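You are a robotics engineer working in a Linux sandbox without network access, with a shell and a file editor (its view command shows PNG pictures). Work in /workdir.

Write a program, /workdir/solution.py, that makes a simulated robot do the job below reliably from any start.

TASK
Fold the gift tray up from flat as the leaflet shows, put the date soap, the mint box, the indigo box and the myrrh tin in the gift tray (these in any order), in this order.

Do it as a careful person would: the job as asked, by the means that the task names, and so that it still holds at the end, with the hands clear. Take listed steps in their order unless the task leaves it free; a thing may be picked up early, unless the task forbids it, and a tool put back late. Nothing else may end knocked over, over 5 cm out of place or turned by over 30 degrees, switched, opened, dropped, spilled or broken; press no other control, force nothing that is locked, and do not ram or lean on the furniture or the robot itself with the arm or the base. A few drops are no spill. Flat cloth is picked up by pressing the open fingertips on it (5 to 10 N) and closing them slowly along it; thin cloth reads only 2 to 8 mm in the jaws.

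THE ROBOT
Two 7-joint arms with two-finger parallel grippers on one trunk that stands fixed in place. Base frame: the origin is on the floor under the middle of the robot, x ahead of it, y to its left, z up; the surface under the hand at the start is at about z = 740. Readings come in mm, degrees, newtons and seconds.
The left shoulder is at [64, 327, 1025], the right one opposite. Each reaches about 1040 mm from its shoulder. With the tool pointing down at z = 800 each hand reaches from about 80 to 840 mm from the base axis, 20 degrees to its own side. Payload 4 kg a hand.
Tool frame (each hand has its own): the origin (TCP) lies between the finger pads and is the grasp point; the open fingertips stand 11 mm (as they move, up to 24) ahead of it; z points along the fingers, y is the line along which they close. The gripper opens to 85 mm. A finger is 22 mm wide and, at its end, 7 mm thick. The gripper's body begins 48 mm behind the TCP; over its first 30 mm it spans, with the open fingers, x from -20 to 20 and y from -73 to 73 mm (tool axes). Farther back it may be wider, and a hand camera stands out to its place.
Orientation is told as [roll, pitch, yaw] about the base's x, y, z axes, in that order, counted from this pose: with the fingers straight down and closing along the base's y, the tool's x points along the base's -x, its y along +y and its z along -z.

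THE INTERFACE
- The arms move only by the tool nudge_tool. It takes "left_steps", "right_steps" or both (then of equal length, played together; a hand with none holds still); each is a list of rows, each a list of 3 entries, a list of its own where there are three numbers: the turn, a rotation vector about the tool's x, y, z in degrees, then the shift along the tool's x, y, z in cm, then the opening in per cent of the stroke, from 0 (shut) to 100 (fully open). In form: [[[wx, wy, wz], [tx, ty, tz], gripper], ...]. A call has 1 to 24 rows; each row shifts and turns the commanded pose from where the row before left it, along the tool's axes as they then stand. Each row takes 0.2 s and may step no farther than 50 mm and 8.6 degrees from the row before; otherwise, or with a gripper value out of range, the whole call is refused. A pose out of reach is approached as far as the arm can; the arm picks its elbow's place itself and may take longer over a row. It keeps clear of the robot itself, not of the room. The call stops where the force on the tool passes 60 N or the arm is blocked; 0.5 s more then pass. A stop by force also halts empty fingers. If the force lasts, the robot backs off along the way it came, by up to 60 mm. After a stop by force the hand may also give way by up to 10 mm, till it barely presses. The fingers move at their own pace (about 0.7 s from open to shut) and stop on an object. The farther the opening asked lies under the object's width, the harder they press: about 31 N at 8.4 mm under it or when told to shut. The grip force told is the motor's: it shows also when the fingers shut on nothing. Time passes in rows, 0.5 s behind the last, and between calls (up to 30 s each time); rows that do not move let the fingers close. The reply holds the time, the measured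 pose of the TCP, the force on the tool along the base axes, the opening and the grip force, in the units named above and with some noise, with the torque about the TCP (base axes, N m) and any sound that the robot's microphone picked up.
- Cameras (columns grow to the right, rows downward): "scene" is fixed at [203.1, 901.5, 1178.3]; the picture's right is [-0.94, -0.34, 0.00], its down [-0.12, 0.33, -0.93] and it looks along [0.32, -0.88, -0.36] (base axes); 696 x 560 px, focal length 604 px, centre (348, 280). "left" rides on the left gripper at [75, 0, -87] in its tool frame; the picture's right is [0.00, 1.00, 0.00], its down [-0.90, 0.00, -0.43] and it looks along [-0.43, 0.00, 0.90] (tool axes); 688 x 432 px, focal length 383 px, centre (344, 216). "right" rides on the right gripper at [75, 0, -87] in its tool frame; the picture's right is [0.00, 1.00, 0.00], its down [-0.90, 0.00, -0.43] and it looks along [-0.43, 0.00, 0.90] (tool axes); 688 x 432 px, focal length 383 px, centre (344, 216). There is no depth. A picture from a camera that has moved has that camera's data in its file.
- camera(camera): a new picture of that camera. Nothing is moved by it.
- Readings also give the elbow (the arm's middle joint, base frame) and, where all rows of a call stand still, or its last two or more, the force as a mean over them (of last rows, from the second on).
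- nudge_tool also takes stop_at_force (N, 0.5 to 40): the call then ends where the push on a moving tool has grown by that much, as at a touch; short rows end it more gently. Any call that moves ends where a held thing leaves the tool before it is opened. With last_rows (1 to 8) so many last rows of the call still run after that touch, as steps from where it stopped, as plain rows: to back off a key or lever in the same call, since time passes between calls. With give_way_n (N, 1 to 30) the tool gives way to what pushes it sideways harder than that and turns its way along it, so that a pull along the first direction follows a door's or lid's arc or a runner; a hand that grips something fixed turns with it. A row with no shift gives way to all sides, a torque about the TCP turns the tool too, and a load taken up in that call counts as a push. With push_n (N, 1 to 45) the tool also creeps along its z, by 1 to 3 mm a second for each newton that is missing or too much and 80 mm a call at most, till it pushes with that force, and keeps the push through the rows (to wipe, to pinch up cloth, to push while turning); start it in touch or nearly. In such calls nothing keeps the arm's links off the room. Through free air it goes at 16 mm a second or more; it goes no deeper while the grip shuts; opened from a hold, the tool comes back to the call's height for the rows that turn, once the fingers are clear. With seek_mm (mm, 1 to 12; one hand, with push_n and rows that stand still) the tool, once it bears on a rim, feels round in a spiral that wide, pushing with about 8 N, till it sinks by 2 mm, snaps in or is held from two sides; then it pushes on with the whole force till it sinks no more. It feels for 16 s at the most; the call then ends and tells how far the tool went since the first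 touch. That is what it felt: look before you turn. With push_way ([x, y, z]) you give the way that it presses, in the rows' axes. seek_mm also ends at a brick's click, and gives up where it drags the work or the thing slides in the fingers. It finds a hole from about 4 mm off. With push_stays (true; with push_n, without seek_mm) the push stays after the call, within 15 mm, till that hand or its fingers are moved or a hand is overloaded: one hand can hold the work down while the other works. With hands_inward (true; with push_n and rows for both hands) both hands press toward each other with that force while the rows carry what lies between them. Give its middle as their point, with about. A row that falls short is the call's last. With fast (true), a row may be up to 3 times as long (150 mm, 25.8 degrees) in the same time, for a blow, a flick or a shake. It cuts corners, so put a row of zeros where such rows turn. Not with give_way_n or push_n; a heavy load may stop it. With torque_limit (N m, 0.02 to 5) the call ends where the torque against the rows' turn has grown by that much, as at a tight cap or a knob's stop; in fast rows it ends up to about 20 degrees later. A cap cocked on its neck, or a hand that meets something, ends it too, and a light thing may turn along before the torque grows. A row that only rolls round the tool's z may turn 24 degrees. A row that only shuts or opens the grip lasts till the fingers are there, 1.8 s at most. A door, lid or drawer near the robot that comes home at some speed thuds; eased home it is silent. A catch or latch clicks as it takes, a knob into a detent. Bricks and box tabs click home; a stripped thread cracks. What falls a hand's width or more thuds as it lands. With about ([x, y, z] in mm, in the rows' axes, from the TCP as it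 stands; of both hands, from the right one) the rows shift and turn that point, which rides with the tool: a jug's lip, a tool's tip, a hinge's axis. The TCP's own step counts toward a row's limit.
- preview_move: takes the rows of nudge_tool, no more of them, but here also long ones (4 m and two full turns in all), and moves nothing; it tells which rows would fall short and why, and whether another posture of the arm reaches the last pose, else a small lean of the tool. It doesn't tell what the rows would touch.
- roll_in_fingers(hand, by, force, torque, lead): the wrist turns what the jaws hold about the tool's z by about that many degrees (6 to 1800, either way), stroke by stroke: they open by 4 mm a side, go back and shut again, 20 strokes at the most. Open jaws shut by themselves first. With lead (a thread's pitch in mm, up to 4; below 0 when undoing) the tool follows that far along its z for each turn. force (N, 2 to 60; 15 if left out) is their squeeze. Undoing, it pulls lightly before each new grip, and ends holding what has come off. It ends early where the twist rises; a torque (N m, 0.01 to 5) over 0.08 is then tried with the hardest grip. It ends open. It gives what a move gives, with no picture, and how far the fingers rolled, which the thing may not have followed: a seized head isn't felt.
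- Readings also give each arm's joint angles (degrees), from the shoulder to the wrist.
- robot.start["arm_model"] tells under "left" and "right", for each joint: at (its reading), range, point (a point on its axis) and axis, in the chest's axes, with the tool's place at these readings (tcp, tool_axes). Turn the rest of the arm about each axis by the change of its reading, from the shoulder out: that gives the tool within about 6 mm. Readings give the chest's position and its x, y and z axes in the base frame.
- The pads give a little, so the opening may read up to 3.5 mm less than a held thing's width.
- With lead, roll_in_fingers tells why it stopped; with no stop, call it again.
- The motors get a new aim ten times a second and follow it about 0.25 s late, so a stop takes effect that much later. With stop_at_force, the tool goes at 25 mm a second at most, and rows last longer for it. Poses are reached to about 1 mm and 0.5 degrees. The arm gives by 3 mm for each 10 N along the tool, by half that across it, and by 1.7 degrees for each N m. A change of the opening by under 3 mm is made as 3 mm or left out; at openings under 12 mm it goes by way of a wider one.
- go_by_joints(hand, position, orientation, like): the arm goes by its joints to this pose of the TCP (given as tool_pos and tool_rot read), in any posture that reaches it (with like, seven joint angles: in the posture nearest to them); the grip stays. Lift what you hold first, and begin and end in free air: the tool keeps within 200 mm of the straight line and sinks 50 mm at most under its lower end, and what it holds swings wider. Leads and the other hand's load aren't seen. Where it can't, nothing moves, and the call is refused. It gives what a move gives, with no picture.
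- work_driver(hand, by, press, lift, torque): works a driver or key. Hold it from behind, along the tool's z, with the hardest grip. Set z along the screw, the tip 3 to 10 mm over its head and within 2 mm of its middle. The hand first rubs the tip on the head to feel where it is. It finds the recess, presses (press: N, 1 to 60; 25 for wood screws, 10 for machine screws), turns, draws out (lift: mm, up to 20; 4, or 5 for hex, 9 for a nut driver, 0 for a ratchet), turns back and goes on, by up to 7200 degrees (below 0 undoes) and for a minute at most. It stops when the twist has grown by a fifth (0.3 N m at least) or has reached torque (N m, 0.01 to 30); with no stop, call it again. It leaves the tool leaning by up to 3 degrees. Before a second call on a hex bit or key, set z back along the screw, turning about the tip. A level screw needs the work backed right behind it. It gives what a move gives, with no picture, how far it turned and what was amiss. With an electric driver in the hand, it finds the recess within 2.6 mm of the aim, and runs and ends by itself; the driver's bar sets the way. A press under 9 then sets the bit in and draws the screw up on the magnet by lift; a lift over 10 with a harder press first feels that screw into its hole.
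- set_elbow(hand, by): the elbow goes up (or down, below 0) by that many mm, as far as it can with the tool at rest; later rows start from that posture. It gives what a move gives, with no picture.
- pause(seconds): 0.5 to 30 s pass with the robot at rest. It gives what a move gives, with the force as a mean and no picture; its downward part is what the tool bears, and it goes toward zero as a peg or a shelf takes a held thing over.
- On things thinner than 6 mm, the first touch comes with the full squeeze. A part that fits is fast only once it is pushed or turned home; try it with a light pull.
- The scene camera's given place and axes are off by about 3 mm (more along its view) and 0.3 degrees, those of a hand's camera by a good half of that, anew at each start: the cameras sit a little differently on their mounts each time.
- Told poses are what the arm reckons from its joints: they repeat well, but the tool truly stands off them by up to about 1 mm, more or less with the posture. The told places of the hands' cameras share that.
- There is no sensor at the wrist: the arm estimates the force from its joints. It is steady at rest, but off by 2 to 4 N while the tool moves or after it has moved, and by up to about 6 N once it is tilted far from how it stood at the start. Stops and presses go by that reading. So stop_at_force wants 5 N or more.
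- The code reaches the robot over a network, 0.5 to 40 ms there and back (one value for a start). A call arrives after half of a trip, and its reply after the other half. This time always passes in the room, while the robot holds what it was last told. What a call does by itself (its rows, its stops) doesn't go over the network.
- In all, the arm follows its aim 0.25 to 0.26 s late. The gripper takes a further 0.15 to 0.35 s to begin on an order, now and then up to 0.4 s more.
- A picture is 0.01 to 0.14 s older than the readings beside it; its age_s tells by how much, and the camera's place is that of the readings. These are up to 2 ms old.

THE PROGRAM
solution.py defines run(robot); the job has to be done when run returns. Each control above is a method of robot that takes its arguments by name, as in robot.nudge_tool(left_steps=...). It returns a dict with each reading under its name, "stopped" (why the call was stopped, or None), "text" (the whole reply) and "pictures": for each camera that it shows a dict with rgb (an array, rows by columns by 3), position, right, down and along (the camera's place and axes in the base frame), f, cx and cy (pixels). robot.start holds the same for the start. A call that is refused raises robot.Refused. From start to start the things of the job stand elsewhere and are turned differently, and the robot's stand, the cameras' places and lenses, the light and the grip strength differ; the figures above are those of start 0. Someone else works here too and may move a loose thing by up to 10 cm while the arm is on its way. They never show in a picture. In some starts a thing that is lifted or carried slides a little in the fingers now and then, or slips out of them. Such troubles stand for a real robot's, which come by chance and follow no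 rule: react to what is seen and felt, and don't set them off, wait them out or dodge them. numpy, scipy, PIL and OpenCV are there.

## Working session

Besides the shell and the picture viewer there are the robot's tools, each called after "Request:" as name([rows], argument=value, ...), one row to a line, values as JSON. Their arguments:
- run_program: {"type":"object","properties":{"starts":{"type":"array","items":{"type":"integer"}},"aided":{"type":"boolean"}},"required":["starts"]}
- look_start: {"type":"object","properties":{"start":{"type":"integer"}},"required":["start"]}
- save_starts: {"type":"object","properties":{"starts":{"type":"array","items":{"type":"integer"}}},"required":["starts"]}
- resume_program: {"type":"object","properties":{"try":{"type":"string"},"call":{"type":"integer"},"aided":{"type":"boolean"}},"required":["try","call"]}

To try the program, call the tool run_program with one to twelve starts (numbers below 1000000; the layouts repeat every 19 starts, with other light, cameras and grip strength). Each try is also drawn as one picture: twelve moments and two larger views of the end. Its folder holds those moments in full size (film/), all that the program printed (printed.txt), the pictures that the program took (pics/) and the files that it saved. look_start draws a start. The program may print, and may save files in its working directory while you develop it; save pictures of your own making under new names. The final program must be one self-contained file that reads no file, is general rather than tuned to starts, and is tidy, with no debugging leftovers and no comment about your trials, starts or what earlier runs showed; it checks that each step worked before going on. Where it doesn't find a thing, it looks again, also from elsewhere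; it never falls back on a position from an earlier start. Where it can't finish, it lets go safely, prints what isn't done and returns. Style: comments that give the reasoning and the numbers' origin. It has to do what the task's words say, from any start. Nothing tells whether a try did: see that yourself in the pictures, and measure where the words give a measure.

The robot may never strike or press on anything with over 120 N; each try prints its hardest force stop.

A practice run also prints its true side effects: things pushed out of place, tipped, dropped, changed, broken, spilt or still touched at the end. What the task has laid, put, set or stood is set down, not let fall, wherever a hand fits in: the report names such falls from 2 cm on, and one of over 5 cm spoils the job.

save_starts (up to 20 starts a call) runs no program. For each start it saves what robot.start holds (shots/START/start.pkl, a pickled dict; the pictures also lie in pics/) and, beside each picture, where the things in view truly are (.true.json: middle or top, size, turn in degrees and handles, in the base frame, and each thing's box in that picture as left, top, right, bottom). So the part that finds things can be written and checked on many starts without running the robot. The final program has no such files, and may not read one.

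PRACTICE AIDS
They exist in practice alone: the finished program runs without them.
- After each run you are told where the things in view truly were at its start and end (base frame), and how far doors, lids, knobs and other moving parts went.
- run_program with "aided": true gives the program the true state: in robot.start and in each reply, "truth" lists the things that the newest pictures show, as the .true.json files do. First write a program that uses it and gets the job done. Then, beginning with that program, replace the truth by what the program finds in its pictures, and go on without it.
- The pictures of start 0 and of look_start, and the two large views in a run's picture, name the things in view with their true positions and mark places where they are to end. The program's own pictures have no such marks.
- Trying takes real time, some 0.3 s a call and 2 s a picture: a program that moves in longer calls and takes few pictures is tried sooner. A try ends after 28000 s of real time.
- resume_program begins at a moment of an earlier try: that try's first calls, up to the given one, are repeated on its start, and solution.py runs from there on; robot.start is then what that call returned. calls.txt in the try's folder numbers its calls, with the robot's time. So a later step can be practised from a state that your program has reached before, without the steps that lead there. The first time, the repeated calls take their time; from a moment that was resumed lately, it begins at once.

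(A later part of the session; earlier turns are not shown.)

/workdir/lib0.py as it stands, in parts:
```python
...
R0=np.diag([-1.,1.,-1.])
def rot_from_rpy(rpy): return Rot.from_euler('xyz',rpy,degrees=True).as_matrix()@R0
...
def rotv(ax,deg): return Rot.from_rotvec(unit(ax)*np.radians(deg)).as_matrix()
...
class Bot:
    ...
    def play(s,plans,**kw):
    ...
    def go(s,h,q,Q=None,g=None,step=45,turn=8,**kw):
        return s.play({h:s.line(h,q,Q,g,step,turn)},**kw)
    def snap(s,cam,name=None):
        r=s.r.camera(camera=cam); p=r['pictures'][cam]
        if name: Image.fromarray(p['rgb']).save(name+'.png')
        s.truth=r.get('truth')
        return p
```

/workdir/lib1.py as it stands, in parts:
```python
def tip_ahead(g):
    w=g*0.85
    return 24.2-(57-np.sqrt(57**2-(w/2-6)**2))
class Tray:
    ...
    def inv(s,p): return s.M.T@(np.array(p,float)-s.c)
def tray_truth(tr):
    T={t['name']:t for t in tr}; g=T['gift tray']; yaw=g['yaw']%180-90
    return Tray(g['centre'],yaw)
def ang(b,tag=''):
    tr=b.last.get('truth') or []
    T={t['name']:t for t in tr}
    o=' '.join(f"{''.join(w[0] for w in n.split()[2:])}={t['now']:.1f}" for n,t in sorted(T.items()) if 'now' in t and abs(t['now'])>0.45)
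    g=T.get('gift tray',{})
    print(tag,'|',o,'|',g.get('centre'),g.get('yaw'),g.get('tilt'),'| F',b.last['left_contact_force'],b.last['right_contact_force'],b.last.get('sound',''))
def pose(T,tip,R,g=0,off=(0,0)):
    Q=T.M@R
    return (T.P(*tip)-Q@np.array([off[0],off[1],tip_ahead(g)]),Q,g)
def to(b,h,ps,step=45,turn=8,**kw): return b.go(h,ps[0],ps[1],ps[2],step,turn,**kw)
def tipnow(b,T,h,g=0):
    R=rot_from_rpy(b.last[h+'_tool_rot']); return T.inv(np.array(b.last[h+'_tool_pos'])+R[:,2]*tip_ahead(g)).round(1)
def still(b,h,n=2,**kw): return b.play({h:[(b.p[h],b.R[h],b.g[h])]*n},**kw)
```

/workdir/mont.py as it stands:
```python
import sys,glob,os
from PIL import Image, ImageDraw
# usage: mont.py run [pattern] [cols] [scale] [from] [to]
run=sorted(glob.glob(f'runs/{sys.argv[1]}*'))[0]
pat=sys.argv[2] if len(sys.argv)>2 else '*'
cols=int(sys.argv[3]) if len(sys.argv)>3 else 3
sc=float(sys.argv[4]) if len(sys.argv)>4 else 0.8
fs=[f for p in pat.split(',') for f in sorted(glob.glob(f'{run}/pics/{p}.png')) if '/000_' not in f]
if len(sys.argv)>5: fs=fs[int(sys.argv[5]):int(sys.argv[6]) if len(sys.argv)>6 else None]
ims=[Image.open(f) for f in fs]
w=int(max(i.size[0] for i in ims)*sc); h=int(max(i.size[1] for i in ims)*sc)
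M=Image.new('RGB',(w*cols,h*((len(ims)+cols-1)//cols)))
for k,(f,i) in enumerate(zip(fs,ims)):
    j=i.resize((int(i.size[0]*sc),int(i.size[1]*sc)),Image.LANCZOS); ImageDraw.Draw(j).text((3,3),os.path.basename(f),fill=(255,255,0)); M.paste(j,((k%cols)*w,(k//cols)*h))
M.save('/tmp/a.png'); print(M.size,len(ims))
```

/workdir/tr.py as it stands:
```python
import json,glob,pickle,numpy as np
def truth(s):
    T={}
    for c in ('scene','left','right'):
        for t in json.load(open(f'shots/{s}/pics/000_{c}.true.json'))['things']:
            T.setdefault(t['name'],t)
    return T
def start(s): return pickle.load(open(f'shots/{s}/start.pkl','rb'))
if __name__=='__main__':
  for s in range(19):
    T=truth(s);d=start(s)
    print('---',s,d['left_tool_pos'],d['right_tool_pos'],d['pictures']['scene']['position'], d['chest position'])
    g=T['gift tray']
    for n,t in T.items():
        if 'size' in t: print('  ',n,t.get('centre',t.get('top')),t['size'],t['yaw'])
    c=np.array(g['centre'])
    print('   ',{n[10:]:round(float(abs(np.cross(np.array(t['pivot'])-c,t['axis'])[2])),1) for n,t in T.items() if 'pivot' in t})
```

Request:
run_program(starts=[15], aided=true)

```text
start 15: the program ran to its end; ended at 56 s after 55 calls; force stops 0; side effects: gift tray is still touched; gift tray back is still touched; picture: runs/007_start15/film.png
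truly, at the start (base frame, mm): gift tray middle [559.0, -31.0, 741.0], turned -92.0 degrees; date soap middle [620.0, 257.0, 757.0], turned -129.0 degrees; gift tray inside top [563.0, -31.0, 742.0], turned -92.0 degrees; mint box middle [424.0, 388.0, 762.0], turned -97.0 degrees; indigo box middle [515.0, -325.0, 755.0], turned 132.0 degrees; myrrh tin middle [651.0, -351.0, 756.0], turned -28.0 degrees; gift tray left inner wall middle [565.0, 157.0, 741.0], turned to 0.0 degrees (shut 90.0, open 0.0); gift tray left wall top middle [564.0, 130.0, 741.0], turned to 0.0 degrees (shut 90.0, open 0.0); gift tray right wall top middle [555.0, -191.0, 741.0], turned to 0.0 degrees (shut 90.0, open 0.0); gift tray right inner wall middle [554.0, -219.0, 741.0], turned to 0.0 degrees (shut 90.0, open 0.0); gift tray right front ear middle [465.0, -161.0, 741.0], turned to 0.0 degrees (shut 90.0, open 0.0); gift tray right outer wall middle [555.0, -163.0, 741.0], turned to 0.0 degrees (shut 90.0, open 0.0); gift tray left front ear middle [473.0, 105.0, 741.0], turned to 0.0 degrees (shut 90.0, open 0.0); gift tray left outer wall middle [563.0, 101.0, 741.0], turned to 0.0 degrees (shut 90.0, open 0.0); gift tray right back ear middle [646.0, -166.0, 741.0], turned to 0.0 degrees (shut 90.0, open 0.0); gift tray left back ear middle [654.0, 99.0, 741.0], turned to 0.0 degrees (shut 90.0, open 0.0)
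truly, at the end (base frame, mm): gift tray middle [568.0, -33.0, 741.0], turned -91.0 degrees; date soap middle [620.0, 257.0, 757.0], turned -129.0 degrees; gift tray inside top [572.0, -33.0, 742.0], turned -91.0 degrees; mint box middle [424.0, 388.0, 762.0], turned -97.0 degrees; myrrh tin middle [651.0, -351.0, 756.0], turned -28.0 degrees; gift tray front wall middle [475.0, -31.0, 741.0], turned to 0.8 degrees (shut 90.0, open 0.0); gift tray back wall middle [660.0, -35.0, 741.0], turned to 0.0 degrees (shut 90.0, open 0.0); gift tray left back ear middle [661.0, 98.0, 741.0], turned to 0.1 degrees (shut 90.0, open 0.0); gift tray left outer wall middle [570.0, 99.0, 741.0], turned to 0.1 degrees (shut 90.0, open 0.0); gift tray left wall top middle [571.0, 128.0, 741.0], turned to -0.0 degrees (shut 90.0, open 0.0); gift tray right front ear middle [474.0, -163.0, 741.0], turned to -0.0 degrees (shut 90.0, open 0.0); gift tray left front ear middle [480.0, 102.0, 741.0], turned to -0.0 degrees (shut 90.0, open 0.0); gift tray left inner wall middle [571.0, 155.0, 741.0], turned to -0.0 degrees (shut 90.0, open 0.0); gift tray right outer wall middle [565.0, -165.0, 741.0], turned to 0.1 degrees (shut 90.0, open 0.0); gift tray right back ear middle [655.0, -167.0, 741.0], turned to 0.0 degrees (shut 90.0, open 0.0); gift tray right wall top middle [564.0, -193.0, 741.0], turned to -0.0 degrees (shut 90.0, open 0.0)
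truly, parts that move: gift tray left inner wall turns from 90 (shut) to 0 (open) degrees: 0 at the start, 0 to 0 on the way, -0 at the end; gift tray left wall top turns from 90 (shut) to 0 (open) degrees: 0 at the start, 0 to 0 on the way, -0 at the end; gift tray right wall top turns from 90 (shut) to 0 (open) degrees: 0 at the start, 0 to 0 on the way, -0 at the end; gift tray right inner wall turns from 90 (shut) to 0 (open) degrees: 0 at the start, 0 to 0 on the way, -0 at the end; gift tray right front ear turns from 90 (shut) to 0 (open) degrees: 0 at the start, 0 to 0 on the way, -0 at the end; gift tray right outer wall turns from 90 (shut) to 0 (open) degrees: 0 at the start, 0 to 0.1 on the way, 0.1 at the end; gift tray left front ear turns from 90 (shut) to 0 (open) degrees: 0 at the start, 0 to 0 on the way, -0 at the end; gift tray left outer wall turns from 90 (shut) to 0 (open) degrees: 0 at the start, 0 to 0.1 on the way, 0.1 at the end
9.5   -9.2    1.9] | bw=0.6 fw=0.9 | [565.0, -32.0, 742.0] -91.0 1 | F [-1.3, 1.4, 28.6] [-7.5, -1.0, 1.1] 
[-109.1   -9.2    3. ] | bw=0.8 fw=0.9 | [566.0, -32.0, 742.0] -91.0 1 | F [-1.1, 1.5, 28.9] [-9.0, -1.2, 1.0] 
[-108.8   -9.2    4.7] | bw=1.4 fw=0.9 | [566.0, -33.0, 743.0] -91.0 1 | F [-0.7, 1.2, 28.7] [-6.5, -0.2, 0.9] 
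[-108.6   -9.2    5.8] | bw=1.8 fw=0.9 | [566.0, -33.0, 743.0] -91.0 2 | F [-0.6, 1.2, 28.5] [-8.1, -1.4, 1.5] 
[-108.4   -9.5    8.4] | bw=2.5 fw=0.9 | [566.0, -33.0, 744.0] -91.0 3 | F [-0.3, 1.2, 28.5] [-6.7, -0.4, 1.0] 
[-108.2   -9.1   10.8] | bw=3.2 fw=1.3 | [566.0, -33.0, 745.0] -91.0 3 | F [0.0, 1.1, 28.3] [-7.1, 0.0, 0.1] 
[-107.7   -9.    13.4] | bw=3.9 fw=1.9 | [566.0, -32.0, 745.0] -91.0 4 | F [0.2, 1.2, 28.4] [-7.6, -0.6, 0.1] 
[-107.1   -9.1   17.3] | bw=4.9 fw=2.5 | [567.0, -32.0, 747.0] -91.0 5 | F [0.5, 1.0, 28.2] [-7.6, -0.3, -0.3] 
[-106.8   -9.1   19.7] | bw=5.5 fw=3.2 | [567.0, -32.0, 747.0] -91.0 5 | F [0.4, 1.3, 28.3] [-5.8, 1.2, -0.9] 
free | fw=0.9 | [566.0, -32.0, 741.0] -91.0 0 | F [0.4, 1.1, 28.0] [0.7, 0.5, 0.5] 
pad touch [-117.   -10.1    0.5] | fw=0.9 | [566.0, -33.0, 741.0] -91.0 0 | F [-0.6, 1.3, 30.0] [1.6, -0.7, 1.4] 
[-108.5  -10.1    0.2] | fw=0.6 | [567.0, -33.0, 741.0] -91.0 0 | F [-0.3, 1.0, 29.8] [-8.5, -2.2, 2.3] 
[-108.6  -10.1    0.3] | fw=0.6 | [567.0, -33.0, 741.0] -91.0 0 | F [-0.3, 1.1, 29.6] [-7.2, -1.2, 0.4] 
[-108.3  -10.2    2.1] | bw=0.6 fw=0.6 | [567.0, -33.0, 742.0] -91.0 1 | F [0.0, 1.2, 29.5] [-9.1, -1.3, -0.6] 
[-108.3  -10.2    3.5] | bw=1.0 fw=0.6 | [567.0, -33.0, 742.0] -91.0 1 | F [0.2, 1.1, 29.5] [-6.9, -1.6, -0.6] 
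[-108.   -10.2    5.3] | bw=1.5 fw=0.6 | [567.0, -33.0, 743.0] -91.0 2 | F [0.5, 1.0, 29.5] [-8.8, -2.1, 0.3] 
[-108.   -10.3    6.4] | bw=2.0 fw=0.6 | [567.0, -33.0, 743.0] -91.0 2 | F [0.6, 1.0, 29.3] [-7.3, -1.4, 0.1] 
[-107.6  -10.2    8.3] | bw=2.5 fw=0.8 | [567.0, -33.0, 744.0] -91.0 2 | F [0.8, 1.0, 29.3] [-7.1, -0.7, -1.0] 
[-107.4  -10.2   11.2] | bw=3.1 fw=1.4 | [567.0, -33.0, 745.0] -91.0 3 | F [0.9, 1.1, 29.1] [-5.9, -0.8, -0.9] 
[-107.   -10.4   13.9] | bw=3.8 fw=2.3 | [568.0, -33.0, 745.0] -91.0 4 | F [1.4, 0.8, 29.2] [-7.8, -1.3, -1.0] 
[-106.6  -10.2   17.2] | bw=4.7 fw=2.9 | [568.0, -33.0, 746.0] -91.0 5 | F [1.3, 0.9, 29.5] [-5.4, -0.8, -0.5] 
[-106.1  -10.4   19.9] | bw=5.3 fw=3.7 | [568.0, -33.0, 747.0] -91.0 5 | F [1.5, 0.8, 29.0] [-6.9, -0.1, -0.8] 
free | fw=0.8 | [568.0, -33.0, 741.0] -91.0 0 | F [1.3, 0.8, 29.2] [1.2, -0.4, -0.6]
```

```bash
cd /workdir; head -20 $(ls -d runs/*|tail -1)/printed.txt | cut -c1-200; python3 mont.py 007 '*' 3 0.7
```

```text
[559. -31. 740.] -2.0
[57.  50.4  4.4]
hold |  | [560.0, -31.0, 741.0] -92.0 0 | F [-10.1, 4.5, 29.2] [1.4, 0.3, 1.1] 
side touch [-122.1  -10.2    0.2] |  | [560.0, -31.0, 741.0] -92.0 0 | F [-8.0, 3.8, 28.9] [0.0, 0.5, 1.5] 
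[-114.2  -10.8    0. ] |  | [562.0, -32.0, 741.0] -91.0 0 | F [-6.1, 2.5, 29.2] [-8.3, -2.4, 5.4] 
[-1.14e+02 -1.09e+01  1.00e-01] |  | [562.0, -32.0, 741.0] -91.0 0 | F [-5.8, 2.4, 29.4] [-7.1, -1.7, 1.3] 
[-113.6  -10.9    1.1] |  | [562.0, -32.0, 741.0] -91.0 0 | F [-5.6, 2.2, 29.1] [-6.4, -1.3, 0.6] 
[-113.3  -11.     3.5] | bw=1.0 | [563.0, -32.0, 742.0] -91.0 1 | F [-4.8, 2.0, 28.8] [-5.4, -1.0, -0.4] 
[-112.7  -11.3    4.1] | bw=1.3 | [563.0, -32.0, 742.0] -91.0 1 | F [-4.0, 1.7, 28.5] [-7.1, -1.5, -0.5] 
[-112.4  -11.1    5.9] | bw=1.8 | [564.0, -32.0, 743.0] -91.0 2 | F [-3.5, 1.5, 28.2] [-8.1, -2.2, -0.6] 
[-112.2  -11.1    7.8] | bw=2.4 | [564.0, -32.0, 744.0] -91.0 2 | F [-2.9, 1.4, 28.1] [-6.3, -1.4, -0.1] 
[-111.8  -11.1    9.6] | bw=3.0 | [564.0, -32.0, 744.0] -91.0 3 | F [-3.5, 1.9, 29.9] [-6.2, -2.3, -0.6] 
[-111.3  -11.    13.1] | bw=3.9 fw=0.5 | [565.0, -32.0, 745.0] -91.0 4 | F [-2.5, 1.5, 29.2] [-6.9, -0.3, -0.4] 
[-110.7  -10.9   15.8] | bw=4.5 fw=1.1 | [565.0, -32.0, 746.0] -91.0 5 | F [-2.3, 1.6, 29.3] [-8.1, -1.7, -0.4] 
[-110.2  -10.7   19. ] | bw=5.6 fw=1.2 | [565.0, -32.0, 747.0] -91.0 6 | F [-2.0, 1.4, 29.0] [-8.1, -1.1, -0.9] 
free | fw=1.1 | [565.0, -32.0, 741.0] -91.0 0 | F [-2.4, 1.7, 29.6] [1.9, 0.8, 0.2] 
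back touch [-115.6   -9.2    0.2] | fw=1.1 | [565.0, -32.0, 741.0] -91.0 0 | F [-2.1, 1.6, 29.3] [0.9, -0.3, 1.1] 
[-1.097e+02 -9.000e+00  1.000e-01] | fw=0.9 | [565.0, -32.0, 741.0] -91.0 0 | F [-1.7, 1.6, 29.0] [-8.0, -1.8, 2.8] 
[-1.096e+02 -9.100e+00  1.000e-01] | fw=0.9 | [565.0, -32.0, 741.0] -91.0 0 | F [-1.6, 1.4, 29.0] [-7.1, -0.7, 0.9] 
[-109.5   -9.2    1.9] | bw=0.6 fw=0.9 | [565.0, -32.0, 742.0] -91.0 1 | F [-1.3, 1.4, 28.6] [-7.5, -1.0, 1.1] 
(1461, 784) 6
```

View /tmp/a.png

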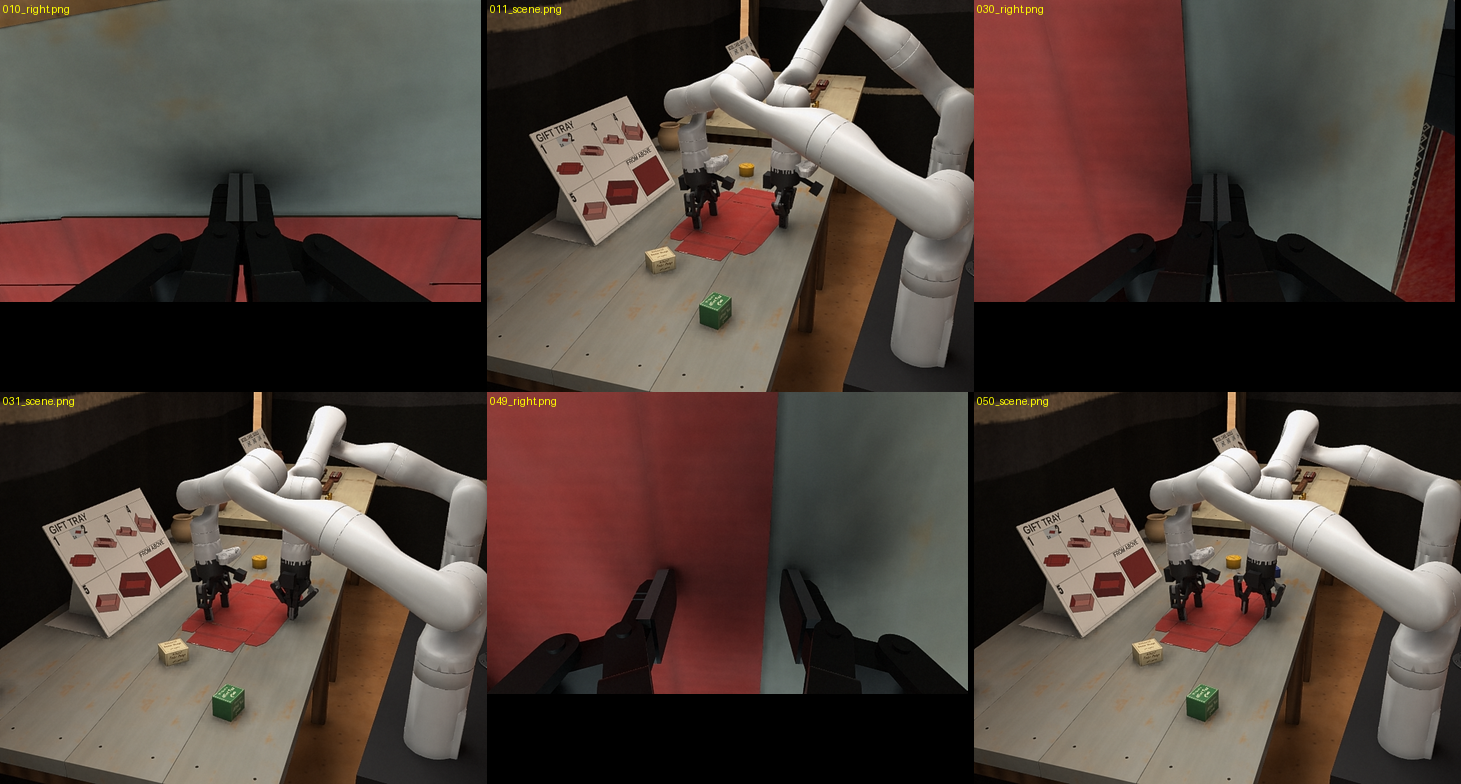

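```bash
cd /workdir; python3 -c "
from tr import *
for s in range(19):
    d=start(s); print(s,d['left_joint angles'],d['right_joint angles'],d['left_tool_rot'],d['right_tool_rot'])
"; cat > exp.py <<'E'
def run(robot):
    b=Bot(robot); T=tray_truth(robot.start['truth']); print(T.c,T.yaw)
    RL=rotv([1,0,0],-14)@rotv([0,0,1],-90)@R0
    R=rotv([0,0,1],90)@R0; g=0; off=(0,-7)
    P=lambda a,z: pose(T,(a,-45,z),R,g,off)
    to(b,'right',pose(T,(-135,-100,150),R))
    to(b,'left',pose(T,(0,50,40),RL,100)); print(b.last['left_tool_rot'],b.last['left_joint angles'])
    to(b,'left',pose(T,(0,50,-5),RL,100),step=5,stop_at_force=6); print(tipnow(b,T,'left',100))
    r=still(b,'left',5,push_n=30,push_stays=True,push_way=(b.R['left'].T@[0,0,-1]).tolist()); ang(b,'hold')
    def tp():
        Q=rot_from_rpy(b.last['right_tool_rot']); return T.inv(np.array(b.last['right_tool_pos'])+Q@[off[0],off[1],tip_ahead(g)]).round(1)
    for att in range(3):
        to(b,'right',P(-121,20)); 
        to(b,'right',P(-121,-5),step=5,stop_at_force=6); z0=tp()[2]; ang(b,f'touch {tp()}')
        if att==0: b.snap('right'); b.snap('scene')
        way=(b.R['right'].T@T.M@[1,0,0]).tolist()
        still(b,'right',8,push_n=7,push_way=way); ang(b,f'{tp()}')
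        a0=tp()[0]; ok=True
        for k in range(10):
            b.go('right',b.p['right']+[0,0,2 if k<4 else 4],step=2,push_n=7,push_way=way); ang(b,f'{tp()}')
            if b.last['right_contact_force'][0]>-2: ok=False;break
        if ok: break
        to(b,'right',P(-135,tp()[2]+5)); ang(b,'free')
    b.snap('scene')
    if not ok: return
    for th in (45,60,75,90,100,110):
        t=np.radians(th); z=min(30,tp()[2]); a=-66-z/np.tan(t) if th>90 else -66-50*np.cos(t)-1
        to(b,'right',P(a,z),step=5); ang(b,f'{th} {tp()}')
        to(b,'right',P(a-30,z),step=10); ang(b,f'   free {tp()}')
    b.last=robot.pause(seconds=10); ang(b,'later'); b.snap('scene')
E
cat lib0.py lib1.py exp.py > solution.py
```

```text
0 [129.0, -43.1, 77.7, 90.7, 42.4, 97.9, 131.4] [1.2, 32.2, -37.4, 72.7, 19.1, 81.1, 142.9] [0.0, 0.0, 0.1] [0.1, -0.1, 0.1]
1 [-21.5, 30.4, -55.5, 87.1, 25.5, 75.9, 143.5] [-0.3, 31.4, -38.1, 73.5, 19.1, 81.4, 143.6] [0.0, 0.0, 0.0] [-0.1, 0.0, 0.1]
2 [-15.3, 32.6, -51.9, 85.2, 26.0, 74.9, 141.0] [-39.1, 38.0, -82.6, 89.6, 37.7, 85.7, 135.1] [0.0, 0.0, 0.0] [0.1, 0.0, -0.1]
3 [7.8, 23.3, -33.4, 82.6, 12.9, 78.0, 138.3] [-46.8, 48.4, -92.4, 90.3, 48.4, 91.5, 134.9] [0.0, 0.0, 0.0] [0.0, -0.1, -0.1]
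4 [1.2, 19.6, -36.8, 81.7, 11.7, 82.6, 142.0] [-30.0, 39.5, -69.1, 82.8, 36.9, 82.5, 140.8] [0.1, 0.0, 0.0] [0.0, -0.1, 0.0]
5 [-7.0, 19.3, -44.3, 86.4, 13.4, 79.7, 141.7] [-32.5, 36.2, -76.1, 85.5, 35.1, 85.4, 136.3] [-0.2, 0.0, 0.2] [0.1, -0.1, 0.0]
6 [26.4, 30.5, -17.4, 80.2, 9.2, 70.8, 135.4] [-50.3, 35.4, -82.0, 90.7, 35.2, 84.7, 146.4] [0.0, 0.0, 0.0] [0.0, -0.1, 0.0]
7 [-10.6, 29.7, -43.4, 84.1, 20.7, 74.3, 145.4] [-13.5, 19.0, -51.4, 85.5, 14.7, 82.8, 141.9] [0.0, -0.1, 0.1] [0.1, 0.2, 0.1]
8 [-9.6, 28.4, -41.6, 82.2, 18.9, 76.5, 147.1] [-38.9, 35.3, -80.4, 87.5, 34.9, 86.4, 138.3] [0.0, 0.0, 0.0] [0.0, -0.1, 0.1]
9 [114.2, -36.3, 76.9, 95.1, 35.3, 93.5, 142.2] [24.9, 29.3, -17.6, 81.9, 9.0, 70.2, 136.5] [0.0, -0.1, 0.0] [0.0, 0.0, 0.0]
10 [-7.9, 17.1, -42.1, 88.1, 11.6, 79.2, 145.0] [-35.3, 35.7, -78.0, 86.4, 35.0, 85.9, 137.2] [0.0, -0.1, -0.1] [0.1, -0.1, 0.0]
11 [3.8, 16.6, -29.5, 83.1, 8.1, 82.4, 146.7] [-25.2, 30.6, -62.7, 82.3, 27.1, 83.2, 142.7] [0.0, 0.0, 0.0] [0.1, 0.0, 0.0]
12 [-10.3, 25.9, -39.8, 81.3, 16.6, 78.6, 150.4] [-19.7, 29.1, -48.9, 91.6, 22.9, 69.8, 146.5] [0.0, -0.1, -0.2] [0.1, 0.0, 0.0]
13 [-39.9, 44.5, -92.2, 89.5, 44.5, 91.9, 128.7] [-14.3, 30.8, -47.6, 86.6, 23.3, 73.0, 143.9] [0.0, 0.0, 0.0] [0.0, 0.0, 0.1]
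14 [18.8, 34.7, -20.5, 55.5, 11.5, 91.5, 144.4] [27.8, 29.2, 66.6, 76.6, -26.5, 90.7, -144.6] [0.0, 0.0, 0.0] [-0.1, 0.0, 0.0]
15 [-8.6, 30.4, -42.4, 83.1, 20.8, 74.4, 144.6] [-11.8, 30.3, -46.2, 83.0, 22.1, 75.9, 144.2] [0.0, 0.0, -0.1] [0.0, -0.1, 0.0]
16 [22.4, 27.6, -19.1, 82.7, 9.2, 71.2, 137.6] [26.1, 37.7, 57.6, 77.0, -31.4, 81.9, -149.9] [0.0, 0.0, 0.0] [0.0, 0.0, 0.0]
17 [-32.2, 34.0, -66.1, 80.5, 30.9, 85.0, 147.3] [-14.0, 32.9, -49.5, 86.9, 25.7, 72.1, 141.2] [0.0, -0.1, 0.1] [0.0, 0.0, 0.1]
18 [-25.8, 39.9, -52.9, 77.2, 31.6, 78.0, 153.1] [-12.5, 32.0, -47.9, 85.0, 24.1, 73.7, 142.2] [0.0, 0.0, 0.0] [0.0, 0.0, 0.1]
```

Request:
run_program(starts=[15], aided=true)

```text
start 15: the program ran to its end; ended at 29 s after 22 calls; force stops 0; side effects: gift tray is still touched; gift tray left side is still touched; picture: runs/008_start15/film.png
truly, at the start (base frame, mm): gift tray middle [559.0, -31.0, 741.0], turned -92.0 degrees; date soap middle [620.0, 257.0, 757.0], turned -129.0 degrees; gift tray inside top [563.0, -31.0, 742.0], turned -92.0 degrees; mint box middle [424.0, 388.0, 762.0], turned -97.0 degrees; indigo box middle [515.0, -325.0, 755.0], turned 132.0 degrees; myrrh tin middle [651.0, -351.0, 756.0], turned -28.0 degrees; gift tray left inner wall middle [565.0, 157.0, 741.0], turned to 0.0 degrees (shut 90.0, open 0.0); gift tray left wall top middle [564.0, 130.0, 741.0], turned to 0.0 degrees (shut 90.0, open 0.0); gift tray right wall top middle [555.0, -191.0, 741.0], turned to 0.0 degrees (shut 90.0, open 0.0); gift tray right inner wall middle [554.0, -219.0, 741.0], turned to 0.0 degrees (shut 90.0, open 0.0); gift tray right front ear middle [465.0, -161.0, 741.0], turned to 0.0 degrees (shut 90.0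, open 0.0); gift tray right outer wall middle [555.0, -163.0, 741.0], turned to 0.0 degrees (shut 90.0, open 0.0); gift tray left front ear middle [473.0, 105.0, 741.0], turned to 0.0 degrees (shut 90.0, open 0.0); gift tray left outer wall middle [563.0, 101.0, 741.0], turned to 0.0 degrees (shut 90.0, open 0.0); gift tray right back ear middle [646.0, -166.0, 741.0], turned to 0.0 degrees (shut 90.0, open 0.0); gift tray left back ear middle [654.0, 99.0, 741.0], turned to 0.0 degrees (shut 90.0, open 0.0)
truly, at the end (base frame, mm): gift tray middle [559.0, -31.0, 741.0], turned -92.0 degrees; date soap middle [620.0, 257.0, 757.0], turned -129.0 degrees; gift tray inside top [563.0, -31.0, 742.0], turned -92.0 degrees; mint box middle [424.0, 388.0, 762.0], turned -97.0 degrees; myrrh tin middle [651.0, -351.0, 756.0], turned -28.0 degrees; gift tray left outer wall middle [563.0, 101.0, 741.0], turned to -0.0 degrees (shut 90.0, open 0.0); gift tray left wall top middle [564.0, 129.0, 741.0], turned to 0.0 degrees (shut 90.0, open 0.0); gift tray front wall middle [467.0, -28.0, 741.0], turned to -0.0 degrees (shut 90.0, open 0.0); gift tray left front ear middle [473.0, 105.0, 741.0], turned to 0.0 degrees (shut 90.0, open 0.0); gift tray left inner wall middle [565.0, 157.0, 741.0], turned to -0.0 degrees (shut 90.0, open 0.0); gift tray right front ear middle [465.0, -161.0, 741.0], turned to 0.0 degrees (shut 90.0, open 0.0); gift tray left back ear middle [654.0, 99.0, 741.0], turned to 0.0 degrees (shut 90.0, open 0.0); gift tray back wall middle [651.0, -34.0, 741.0], turned to 0.0 degrees (shut 90.0, open 0.0); gift tray right outer wall middle [555.0, -163.0, 741.0], turned to -0.0 degrees (shut 90.0, open 0.0); gift tray right back ear middle [646.0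, -166.0, 741.0], turned to 0.0 degrees (shut 90.0, open 0.0); leaflet middle [910.0, 31.0, 873.0], turned -89.0 degrees
truly, parts that move: gift tray left inner wall turns from 90 (shut) to 0 (open) degrees: 0 at the start, 0 to 0 on the way, -0 at the end; gift tray left wall top turns from 90 (shut) to 0 (open) degrees: 0 at the start, 0 to 0 on the way, 0 at the end; gift tray right wall top turns from 90 (shut) to 0 (open) degrees: 0 at the start, 0 to 0 on the way, -0 at the end; gift tray right inner wall turns from 90 (shut) to 0 (open) degrees: 0 at the start, 0 to 0 on the way, 0 at the end; gift tray right front ear turns from 90 (shut) to 0 (open) degrees: 0 at the start, 0 to 0 on the way, 0 at the end; gift tray right outer wall turns from 90 (shut) to 0 (open) degrees: 0 at the start, 0 to 0 on the way, -0 at the end; gift tray left front ear turns from 90 (shut) to 0 (open) degrees: 0 at the start, 0 to 0 on the way, 0 at the end; gift tray left outer wall turns from 90 (shut) to 0 (open) degrees: 0 at the start, 0 to 0 on the way, -0 at the end
[559. -31. 740.] -2.0
[-2.1, -11.4, -71.5] [-10.2, 84.7, -101.3, 85.5, 84.4, 90.1, 175.4]
[-14.4  87.1  39.4]
hold |  | [559.0, -31.0, 741.0] -92.0 0 | F [0.9, 0.0, 0.1] [1.2, 0.1, 0.3] 
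touch [-122.   -45.3    0.2] |  | [559.0, -31.0, 741.0] -92.0 0 | F [1.0, 1.2, 13.5] [0.1, 0.6, 1.5] 
[-107.6  -44.4    2.1] |  | [559.0, -31.0, 741.0] -92.0 0 | F [1.2, 1.0, 13.5] [-1.2, 0.5, 4.4] 
[-105.2  -44.6    2. ] |  | [559.0, -31.0, 741.0] -92.0 0 | F [1.1, 1.1, 13.6] [-0.5, 0.4, -0.1] 
free |  | [559.0, -31.0, 741.0] -92.0 0 | F [1.4, 1.0, 13.7] [0.6, 0.0, 0.4] 
touch [-121.2  -44.4    0.2] |  | [559.0, -31.0, 741.0] -92.0 0 | F [1.5, 0.9, 13.7] [0.7, 0.5, 0.5] 
[-106.6  -44.5    1.9] |  | [559.0, -31.0, 741.0] -92.0 0 | F [1.4, 1.0, 13.4] [-3.1, -0.3, 4.1] 
[-104.8  -45.2    1.9] |  | [559.0, -31.0, 741.0] -92.0 0 | F [1.3, 0.9, 13.5] [-0.6, -0.9, 0.4] 
free |  | [559.0, -31.0, 741.0] -92.0 0 | F [1.5, 0.9, 13.3] [2.1, 0.1, -0.9] 
touch [-120.9  -45.7    0.2] |  | [559.0, -31.0, 741.0] -92.0 0 | F [1.6, 1.0, 13.4] [0.6, 0.1, 1.2] 
[-108.1  -44.     2.1] |  | [559.0, -31.0, 741.0] -92.0 0 | F [1.5, 0.9, 13.3] [-2.7, -0.6, 4.1] 
[-105.6  -44.3    2. ] |  | [559.0, -31.0, 741.0] -92.0 0 | F [1.4, 0.9, 13.4] [-1.2, -0.7, 0.6] 
free |  | [559.0, -31.0, 741.0] -92.0 0 | F [1.6, 0.9, 13.2] [1.1, 0.7, -1.1]
```

```bash
cd /workdir; head -24 $(ls -d runs/*|tail -1)/printed.txt | cut -c1-200
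```

```text
[559. -31. 740.] -2.0
[-2.1, -11.4, -71.5] [-10.2, 84.7, -101.3, 85.5, 84.4, 90.1, 175.4]
[-14.4  87.1  39.4]
hold |  | [559.0, -31.0, 741.0] -92.0 0 | F [0.9, 0.0, 0.1] [1.2, 0.1, 0.3] 
touch [-122.   -45.3    0.2] |  | [559.0, -31.0, 741.0] -92.0 0 | F [1.0, 1.2, 13.5] [0.1, 0.6, 1.5] 
[-107.6  -44.4    2.1] |  | [559.0, -31.0, 741.0] -92.0 0 | F [1.2, 1.0, 13.5] [-1.2, 0.5, 4.4] 
[-105.2  -44.6    2. ] |  | [559.0, -31.0, 741.0] -92.0 0 | F [1.1, 1.1, 13.6] [-0.5, 0.4, -0.1] 
free |  | [559.0, -31.0, 741.0] -92.0 0 | F [1.4, 1.0, 13.7] [0.6, 0.0, 0.4] 
touch [-121.2  -44.4    0.2] |  | [559.0, -31.0, 741.0] -92.0 0 | F [1.5, 0.9, 13.7] [0.7, 0.5, 0.5] 
[-106.6  -44.5    1.9] |  | [559.0, -31.0, 741.0] -92.0 0 | F [1.4, 1.0, 13.4] [-3.1, -0.3, 4.1] 
[-104.8  -45.2    1.9] |  | [559.0, -31.0, 741.0] -92.0 0 | F [1.3, 0.9, 13.5] [-0.6, -0.9, 0.4] 
free |  | [559.0, -31.0, 741.0] -92.0 0 | F [1.5, 0.9, 13.3] [2.1, 0.1, -0.9] 
touch [-120.9  -45.7    0.2] |  | [559.0, -31.0, 741.0] -92.0 0 | F [1.6, 1.0, 13.4] [0.6, 0.1, 1.2] 
[-108.1  -44.     2.1] |  | [559.0, -31.0, 741.0] -92.0 0 | F [1.5, 0.9, 13.3] [-2.7, -0.6, 4.1] 
[-105.6  -44.3    2. ] |  | [559.0, -31.0, 741.0] -92.0 0 | F [1.4, 0.9, 13.4] [-1.2, -0.7, 0.6] 
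free |  | [559.0, -31.0, 741.0] -92.0 0 | F [1.6, 0.9, 13.2] [1.1, 0.7, -1.1] 
```

```bash
cd /workdir; cat > exp.py <<'E'
def run(robot):
    b=Bot(robot); T=tray_truth(robot.start['truth']); print(T.c,T.yaw)
    RL=rotv([1,0,0],0)@R0
    R=R0; g=0; off=(-11,0)
    P=lambda a,z: pose(T,(a,-60,z),R,g,off)
    to(b,'right',pose(T,(-135,-100,150),R))
    to(b,'left',pose(T,(5,45,40),RL,100)); print(b.last['left_tool_rot'],b.last['left_joint angles'])
    to(b,'left',pose(T,(5,45,-5),RL,100),step=5,stop_at_force=6); print(tipnow(b,T,'left',100))
    r=still(b,'left',5,push_n=30,push_stays=True,push_way=(b.R['left'].T@[0,0,-1]).tolist()); ang(b,'hold')
    def tp():
        Q=rot_from_rpy(b.last['right_tool_rot']); return T.inv(np.array(b.last['right_tool_pos'])+Q@[off[0],off[1],tip_ahead(g)]).round(1)
    for att in range(3):
        to(b,'right',P(-121,20)); 
        to(b,'right',P(-121,-5),step=5,stop_at_force=6); z0=tp()[2]; ang(b,f'touch {tp()}')
        if att==0: b.snap('right'); b.snap('scene')
        way=(b.R['right'].T@T.M@[1,0,0]).tolist()
        still(b,'right',8,push_n=7,push_way=way); ang(b,f'{tp()}')
        a0=tp()[0]; ok=True
        for k in range(10):
            b.go('right',b.p['right']+[0,0,2 if k<4 else 4],step=2,push_n=7,push_way=way); ang(b,f'{tp()}')
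            if b.last['right_contact_force'][0]>-2: ok=False;break
        if ok: break
        to(b,'right',P(-135,tp()[2]+5)); ang(b,'free')
    b.snap('scene')
    if not ok: return
    for th in (45,60,75,90,100,110):
        t=np.radians(th); z=min(30,tp()[2]); a=-66-z/np.tan(t) if th>90 else -66-50*np.cos(t)-1
        to(b,'right',P(a,z),step=5); ang(b,f'{th} {tp()}')
        to(b,'right',P(a-30,z),step=10); ang(b,f'   free {tp()}')
    b.last=robot.pause(seconds=10); ang(b,'later'); b.snap('scene')
E
cat lib0.py lib1.py exp.py > solution.py
```

```text
(no output)
```

Request:
run_program(starts=[15], aided=true)

```text
start 15: the program ran to its end; ended at 35 s after 31 calls; force stops 0; side effects: gift tray is still touched; picture: runs/009_start15/film.png
truly, at the start (base frame, mm): gift tray middle [559.0, -31.0, 741.0], turned -92.0 degrees; date soap middle [620.0, 257.0, 757.0], turned -129.0 degrees; gift tray inside top [563.0, -31.0, 742.0], turned -92.0 degrees; mint box middle [424.0, 388.0, 762.0], turned -97.0 degrees; indigo box middle [515.0, -325.0, 755.0], turned 132.0 degrees; myrrh tin middle [651.0, -351.0, 756.0], turned -28.0 degrees; gift tray left inner wall middle [565.0, 157.0, 741.0], turned to 0.0 degrees (shut 90.0, open 0.0); gift tray left wall top middle [564.0, 130.0, 741.0], turned to 0.0 degrees (shut 90.0, open 0.0); gift tray right wall top middle [555.0, -191.0, 741.0], turned to 0.0 degrees (shut 90.0, open 0.0); gift tray right inner wall middle [554.0, -219.0, 741.0], turned to 0.0 degrees (shut 90.0, open 0.0); gift tray right front ear middle [465.0, -161.0, 741.0], turned to 0.0 degrees (shut 90.0, open 0.0); gift tray right outer wall middle [555.0, -163.0, 741.0], turned to 0.0 degrees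 (shut 90.0, open 0.0); gift tray left front ear middle [473.0, 105.0, 741.0], turned to 0.0 degrees (shut 90.0, open 0.0); gift tray left outer wall middle [563.0, 101.0, 741.0], turned to 0.0 degrees (shut 90.0, open 0.0); gift tray right back ear middle [646.0, -166.0, 741.0], turned to 0.0 degrees (shut 90.0, open 0.0); gift tray left back ear middle [654.0, 99.0, 741.0], turned to 0.0 degrees (shut 90.0, open 0.0)
truly, at the end (base frame, mm): gift tray middle [565.0, -32.0, 741.0], turned -90.0 degrees; date soap middle [620.0, 257.0, 757.0], turned -129.0 degrees; gift tray inside top [569.0, -32.0, 742.0], turned -90.0 degrees; mint box middle [424.0, 388.0, 762.0], turned -97.0 degrees; indigo box middle [515.0, -325.0, 755.0], turned 132.0 degrees; gift tray left outer wall middle [565.0, 100.0, 741.0], turned to 0.0 degrees (shut 90.0, open 0.0); gift tray front wall middle [473.0, -32.0, 741.0], turned to -0.0 degrees (shut 90.0, open 0.0); gift tray back wall middle [657.0, -33.0, 741.0], turned to 0.0 degrees (shut 90.0, open 0.0); gift tray right front ear middle [473.0, -164.0, 741.0], turned to 0.0 degrees (shut 90.0, open 0.0); gift tray left wall top middle [565.0, 128.0, 741.0], turned to -0.0 degrees (shut 90.0, open 0.0); gift tray left back ear middle [656.0, 100.0, 741.0], turned to 0.0 degrees (shut 90.0, open 0.0); gift tray left front ear middle [475.0, 101.0, 741.0], turned to 0.0 degrees (shut 90.0, open 0.0); gift tray left inner wall middle [566.0, 156.0, 741.0], turned to -0.0 degrees (shut 90.0, open 0.0); gift tray right outer wall middle [564.0, -164.0, 741.0], turned to 0.0 degrees (shut 90.0, open 0.0); gift tray right wall top middle [564.0, -192.0, 741.0], turned to 0.0 degrees (shut 90.0, open 0.0); gift tray right back ear middle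 [655.0, -165.0, 741.0], turned to 0.0 degrees (shut 90.0, open 0.0)
truly, parts that move: gift tray left inner wall turns from 90 (shut) to 0 (open) degrees: 0 at the start, 0 to 0 on the way, -0 at the end; gift tray left wall top turns from 90 (shut) to 0 (open) degrees: 0 at the start, 0 to 0 on the way, -0 at the end; gift tray right wall top turns from 90 (shut) to 0 (open) degrees: 0 at the start, 0 to 0 on the way, 0 at the end; gift tray right inner wall turns from 90 (shut) to 0 (open) degrees: 0 at the start, 0 to 0 on the way, 0 at the end; gift tray right front ear turns from 90 (shut) to 0 (open) degrees: 0 at the start, 0 to 0 on the way, 0 at the end; gift tray right outer wall turns from 90 (shut) to 0 (open) degrees: 0 at the start, 0 to 0 on the way, 0 at the end; gift tray left front ear turns from 90 (shut) to 0 (open) degrees: 0 at the start, 0 to 0 on the way, 0 at the end; gift tray left outer wall turns from 90 (shut) to 0 (open) degrees: 0 at the start, 0 to 0 on the way, 0 at the end
[559. -31. 740.] -2.0
[0.1, 0.1, -1.9] [16.3, 58.0, -33.4, 70.0, 32.2, 61.1, 129.3]
[ 5.2 44.7  2.4]
hold |  | [560.0, -31.0, 741.0] -92.0 0 | F [-11.8, 4.3, 29.4] [0.7, 0.4, 1.1] 
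touch [-120.9  -60.1    0.2] |  | [560.0, -31.0, 741.0] -92.0 0 | F [-11.3, 3.7, 29.7] [0.9, -0.8, 1.0] 
[-113.   -60.4    0.2] |  | [562.0, -32.0, 741.0] -91.0 0 | F [-7.7, 1.9, 28.9] [-5.8, 0.5, 2.9] 
[-112.   -60.6    0.5] |  | [563.0, -32.0, 741.0] -91.0 0 | F [-6.7, 2.1, 28.9] [-4.6, -0.1, 0.0] 
[-111.9  -60.7    2.9] | fw=2.9 | [563.0, -32.0, 741.0] -91.0 0 | F [-6.6, 2.1, 29.1] [-5.0, -1.5, -1.2] 
[-106.7  -60.1    5.6] | fw=1.1 | [564.0, -32.0, 741.0] -91.0 0 | F [-4.9, 1.8, 27.4] [-0.1, -0.2, 0.9] 
free | fw=1.1 | [564.0, -32.0, 741.0] -91.0 0 | F [-4.6, 2.1, 28.1] [1.7, 0.7, -0.9] 
touch [-1.219e+02 -6.000e+01 -1.000e-01] | fw=1.1 | [564.0, -32.0, 741.0] -91.0 0 | F [-4.8, 2.1, 28.4] [0.7, -0.4, 1.5] 
[-1.106e+02 -5.990e+01  1.000e-01] |  | [564.0, -32.0, 741.0] -90.0 0 | F [-3.9, 1.6, 29.1] [-6.8, -0.1, 2.5] 
[-110.6  -59.9    0.3] |  | [564.0, -32.0, 741.0] -90.0 0 | F [-4.0, 1.5, 29.2] [-6.1, 0.4, 0.6] 
[-110.3  -60.     2.3] | fw=2.7 | [564.0, -32.0, 741.0] -90.0 0 | F [-3.8, 1.5, 29.2] [-6.3, 0.0, 0.0] 
[-110.2  -60.1    4.3] | fw=4.6 | [564.0, -32.0, 741.0] -90.0 0 | F [-3.7, 1.4, 29.0] [-6.5, -0.9, -0.9] 
[-105.3  -59.8    7.4] | fw=0.7 | [564.0, -32.0, 741.0] -90.0 0 | F [-3.9, 1.4, 29.2] [-0.5, -0.1, 0.0] 
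free | fw=0.7 | [564.0, -32.0, 741.0] -90.0 0 | F [-3.9, 1.6, 29.4] [1.1, 0.6, -0.3] 
touch [-1.217e+02 -6.060e+01  1.000e-01] | fw=0.7 | [564.0, -32.0, 741.0] -90.0 0 | F [-3.8, 1.5, 29.1] [0.7, -0.7, 0.7] 
[-110.4  -59.2    0.2] | fw=0.6 | [564.0, -32.0, 741.0] -90.0 0 | F [-3.4, 1.4, 29.1] [-6.4, 0.9, 1.9] 
[-110.4  -59.2    0.7] | fw=1.2 | [565.0, -32.0, 741.0] -90.0 0 | F [-3.5, 1.5, 29.0] [-5.8, 1.3, 1.0] 
[-110.2  -59.4    2.8] | fw=3.5 | [565.0, -32.0, 741.0] -90.0 0 | F [-3.4, 1.6, 29.0] [-7.0, -0.1, -0.2] 
[-109.9  -59.4    4.5] | fw=5.5 | [565.0, -32.0, 741.0] -90.0 0 | F [-3.5, 1.4, 28.9] [-5.5, 0.5, -1.5] 
[-109.7  -59.3    6.5] | fw=7.4 | [565.0, -32.0, 741.0] -90.0 0 | F [-3.5, 1.5, 29.0] [-5.5, 0.2, -1.4] 
[-104.9  -59.7   12. ] |  | [565.0, -32.0, 741.0] -90.0 0 | F [-3.5, 1.4, 29.1] [0.0, 0.9, -0.3] 
free |  | [565.0, -32.0, 741.0] -90.0 0 | F [-3.4, 1.5, 28.7] [1.0, -0.2, 0.8]
```

```bash
cd /workdir; head -20 $(ls -d runs/*|tail -1)/printed.txt | cut -c1-200
```

```text
[559. -31. 740.] -2.0
[0.1, 0.1, -1.9] [16.3, 58.0, -33.4, 70.0, 32.2, 61.1, 129.3]
[ 5.2 44.7  2.4]
hold |  | [560.0, -31.0, 741.0] -92.0 0 | F [-11.8, 4.3, 29.4] [0.7, 0.4, 1.1] 
touch [-120.9  -60.1    0.2] |  | [560.0, -31.0, 741.0] -92.0 0 | F [-11.3, 3.7, 29.7] [0.9, -0.8, 1.0] 
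[-113.   -60.4    0.2] |  | [562.0, -32.0, 741.0] -91.0 0 | F [-7.7, 1.9, 28.9] [-5.8, 0.5, 2.9] 
[-112.   -60.6    0.5] |  | [563.0, -32.0, 741.0] -91.0 0 | F [-6.7, 2.1, 28.9] [-4.6, -0.1, 0.0] 
[-111.9  -60.7    2.9] | fw=2.9 | [563.0, -32.0, 741.0] -91.0 0 | F [-6.6, 2.1, 29.1] [-5.0, -1.5, -1.2] 
[-106.7  -60.1    5.6] | fw=1.1 | [564.0, -32.0, 741.0] -91.0 0 | F [-4.9, 1.8, 27.4] [-0.1, -0.2, 0.9] 
free | fw=1.1 | [564.0, -32.0, 741.0] -91.0 0 | F [-4.6, 2.1, 28.1] [1.7, 0.7, -0.9] 
touch [-1.219e+02 -6.000e+01 -1.000e-01] | fw=1.1 | [564.0, -32.0, 741.0] -91.0 0 | F [-4.8, 2.1, 28.4] [0.7, -0.4, 1.5] 
[-1.106e+02 -5.990e+01  1.000e-01] |  | [564.0, -32.0, 741.0] -90.0 0 | F [-3.9, 1.6, 29.1] [-6.8, -0.1, 2.5] 
[-110.6  -59.9    0.3] |  | [564.0, -32.0, 741.0] -90.0 0 | F [-4.0, 1.5, 29.2] [-6.1, 0.4, 0.6] 
[-110.3  -60.     2.3] | fw=2.7 | [564.0, -32.0, 741.0] -90.0 0 | F [-3.8, 1.5, 29.2] [-6.3, 0.0, 0.0] 
[-110.2  -60.1    4.3] | fw=4.6 | [564.0, -32.0, 741.0] -90.0 0 | F [-3.7, 1.4, 29.0] [-6.5, -0.9, -0.9] 
[-105.3  -59.8    7.4] | fw=0.7 | [564.0, -32.0, 741.0] -90.0 0 | F [-3.9, 1.4, 29.2] [-0.5, -0.1, 0.0] 
free | fw=0.7 | [564.0, -32.0, 741.0] -90.0 0 | F [-3.9, 1.6, 29.4] [1.1, 0.6, -0.3] 
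touch [-1.217e+02 -6.060e+01  1.000e-01] | fw=0.7 | [564.0, -32.0, 741.0] -90.0 0 | F [-3.8, 1.5, 29.1] [0.7, -0.7, 0.7] 
[-110.4  -59.2    0.2] | fw=0.6 | [564.0, -32.0, 741.0] -90.0 0 | F [-3.4, 1.4, 29.1] [-6.4, 0.9, 1.9] 
[-110.4  -59.2    0.7] | fw=1.2 | [565.0, -32.0, 741.0] -90.0 0 | F [-3.5, 1.5, 29.0] [-5.8, 1.3, 1.0] 
```

```bash
cd /workdir; cat > exp.py <<'E'
def run(robot):
    b=Bot(robot); T=tray_truth(robot.start['truth']); print(T.c,T.yaw)
    RL=R0
    to(b,'right',pose(T,(-135,-100,150),R0))
    to(b,'left',pose(T,(15,45,40),RL,100))
    to(b,'left',pose(T,(15,45,-5),RL,100),step=5,stop_at_force=6); print(tipnow(b,T,'left',100))
    r=still(b,'left',5,push_n=35,push_stays=True,push_way=(b.R['left'].T@[0,0,-1]).tolist()); ang(b,'hold'); print(tipnow(b,T,'left',100))
    b.snap('scene')
    for face,down,N,n in (('side',0,7,3),('side',20,7,3),('side',0,12,3),('side',20,12,3),('side',20,12,1),('pad',0,7,3),('pad',20,7,3),('pad',0,12,3),('pad',20,12,3)):
        R,g,off={'side':(R0,0,(-11,0)),'pad':(rotv([0,1,0],-4)@rotv([0,0,1],90)@R0,40,(0,17))}[face]
        T=tray_truth(b.last['truth'])
        P=lambda a,z: pose(T,(a,-55,z),R,g,off)
        def tp():
            Q=rot_from_rpy(b.last['right_tool_rot']); return T.inv(np.array(b.last['right_tool_pos'])+Q@[off[0],off[1],tip_ahead(g)]).round(1)
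        to(b,'right',P(-121,20)); 
        to(b,'right',P(-121,-5),step=5,stop_at_force=6)
        way=(b.R['right'].T@T.M@[1,0,0]).tolist()
        still(b,'right',6,push_n=6,push_way=way)
        if down:
            b.go('right',b.p['right']+[0,0,-down*0.3],step=2,push_n=6,push_way=way); ang(b,f'  down {tp()}')
        still(b,'right',4,push_n=N,push_way=way); ang(b,f'  pre {tp()}')
        p0=b.p['right'].copy(); ps=[]
        for th in np.linspace(0,16,n+1)[1:]:
            t=np.radians(th); ps.append((p0+T.M@[51*(1-np.cos(t)),0,51*np.sin(t)],b.R['right'],g))
        b.play({'right':ps},push_n=N,push_way=way); ang(b,f'{face} {down} {N} {n} {tp()}')
        to(b,'right',P(-135,tp()[2]+5)); ang(b,'  free')
        fw=[t['now'] for t in b.last['truth'] if t['name']=='gift tray front wall']
        if not fw or fw[0]>0.5:
            to(b,'right',P(-95,30)); to(b,'right',P(-95,-5),step=5,stop_at_force=8); to(b,'right',P(-95,20)); ang(b,'  flattened')
E
cat lib0.py lib1.py exp.py > solution.py; sed -i "s/^def ang(b,tag=''):/np.set_printoptions(suppress=True,precision=1,linewidth=200)\ndef ang(b,tag=''):/" lib1.py; cat lib0.py lib1.py exp.py > solution.py
```

```text
(no output)
```

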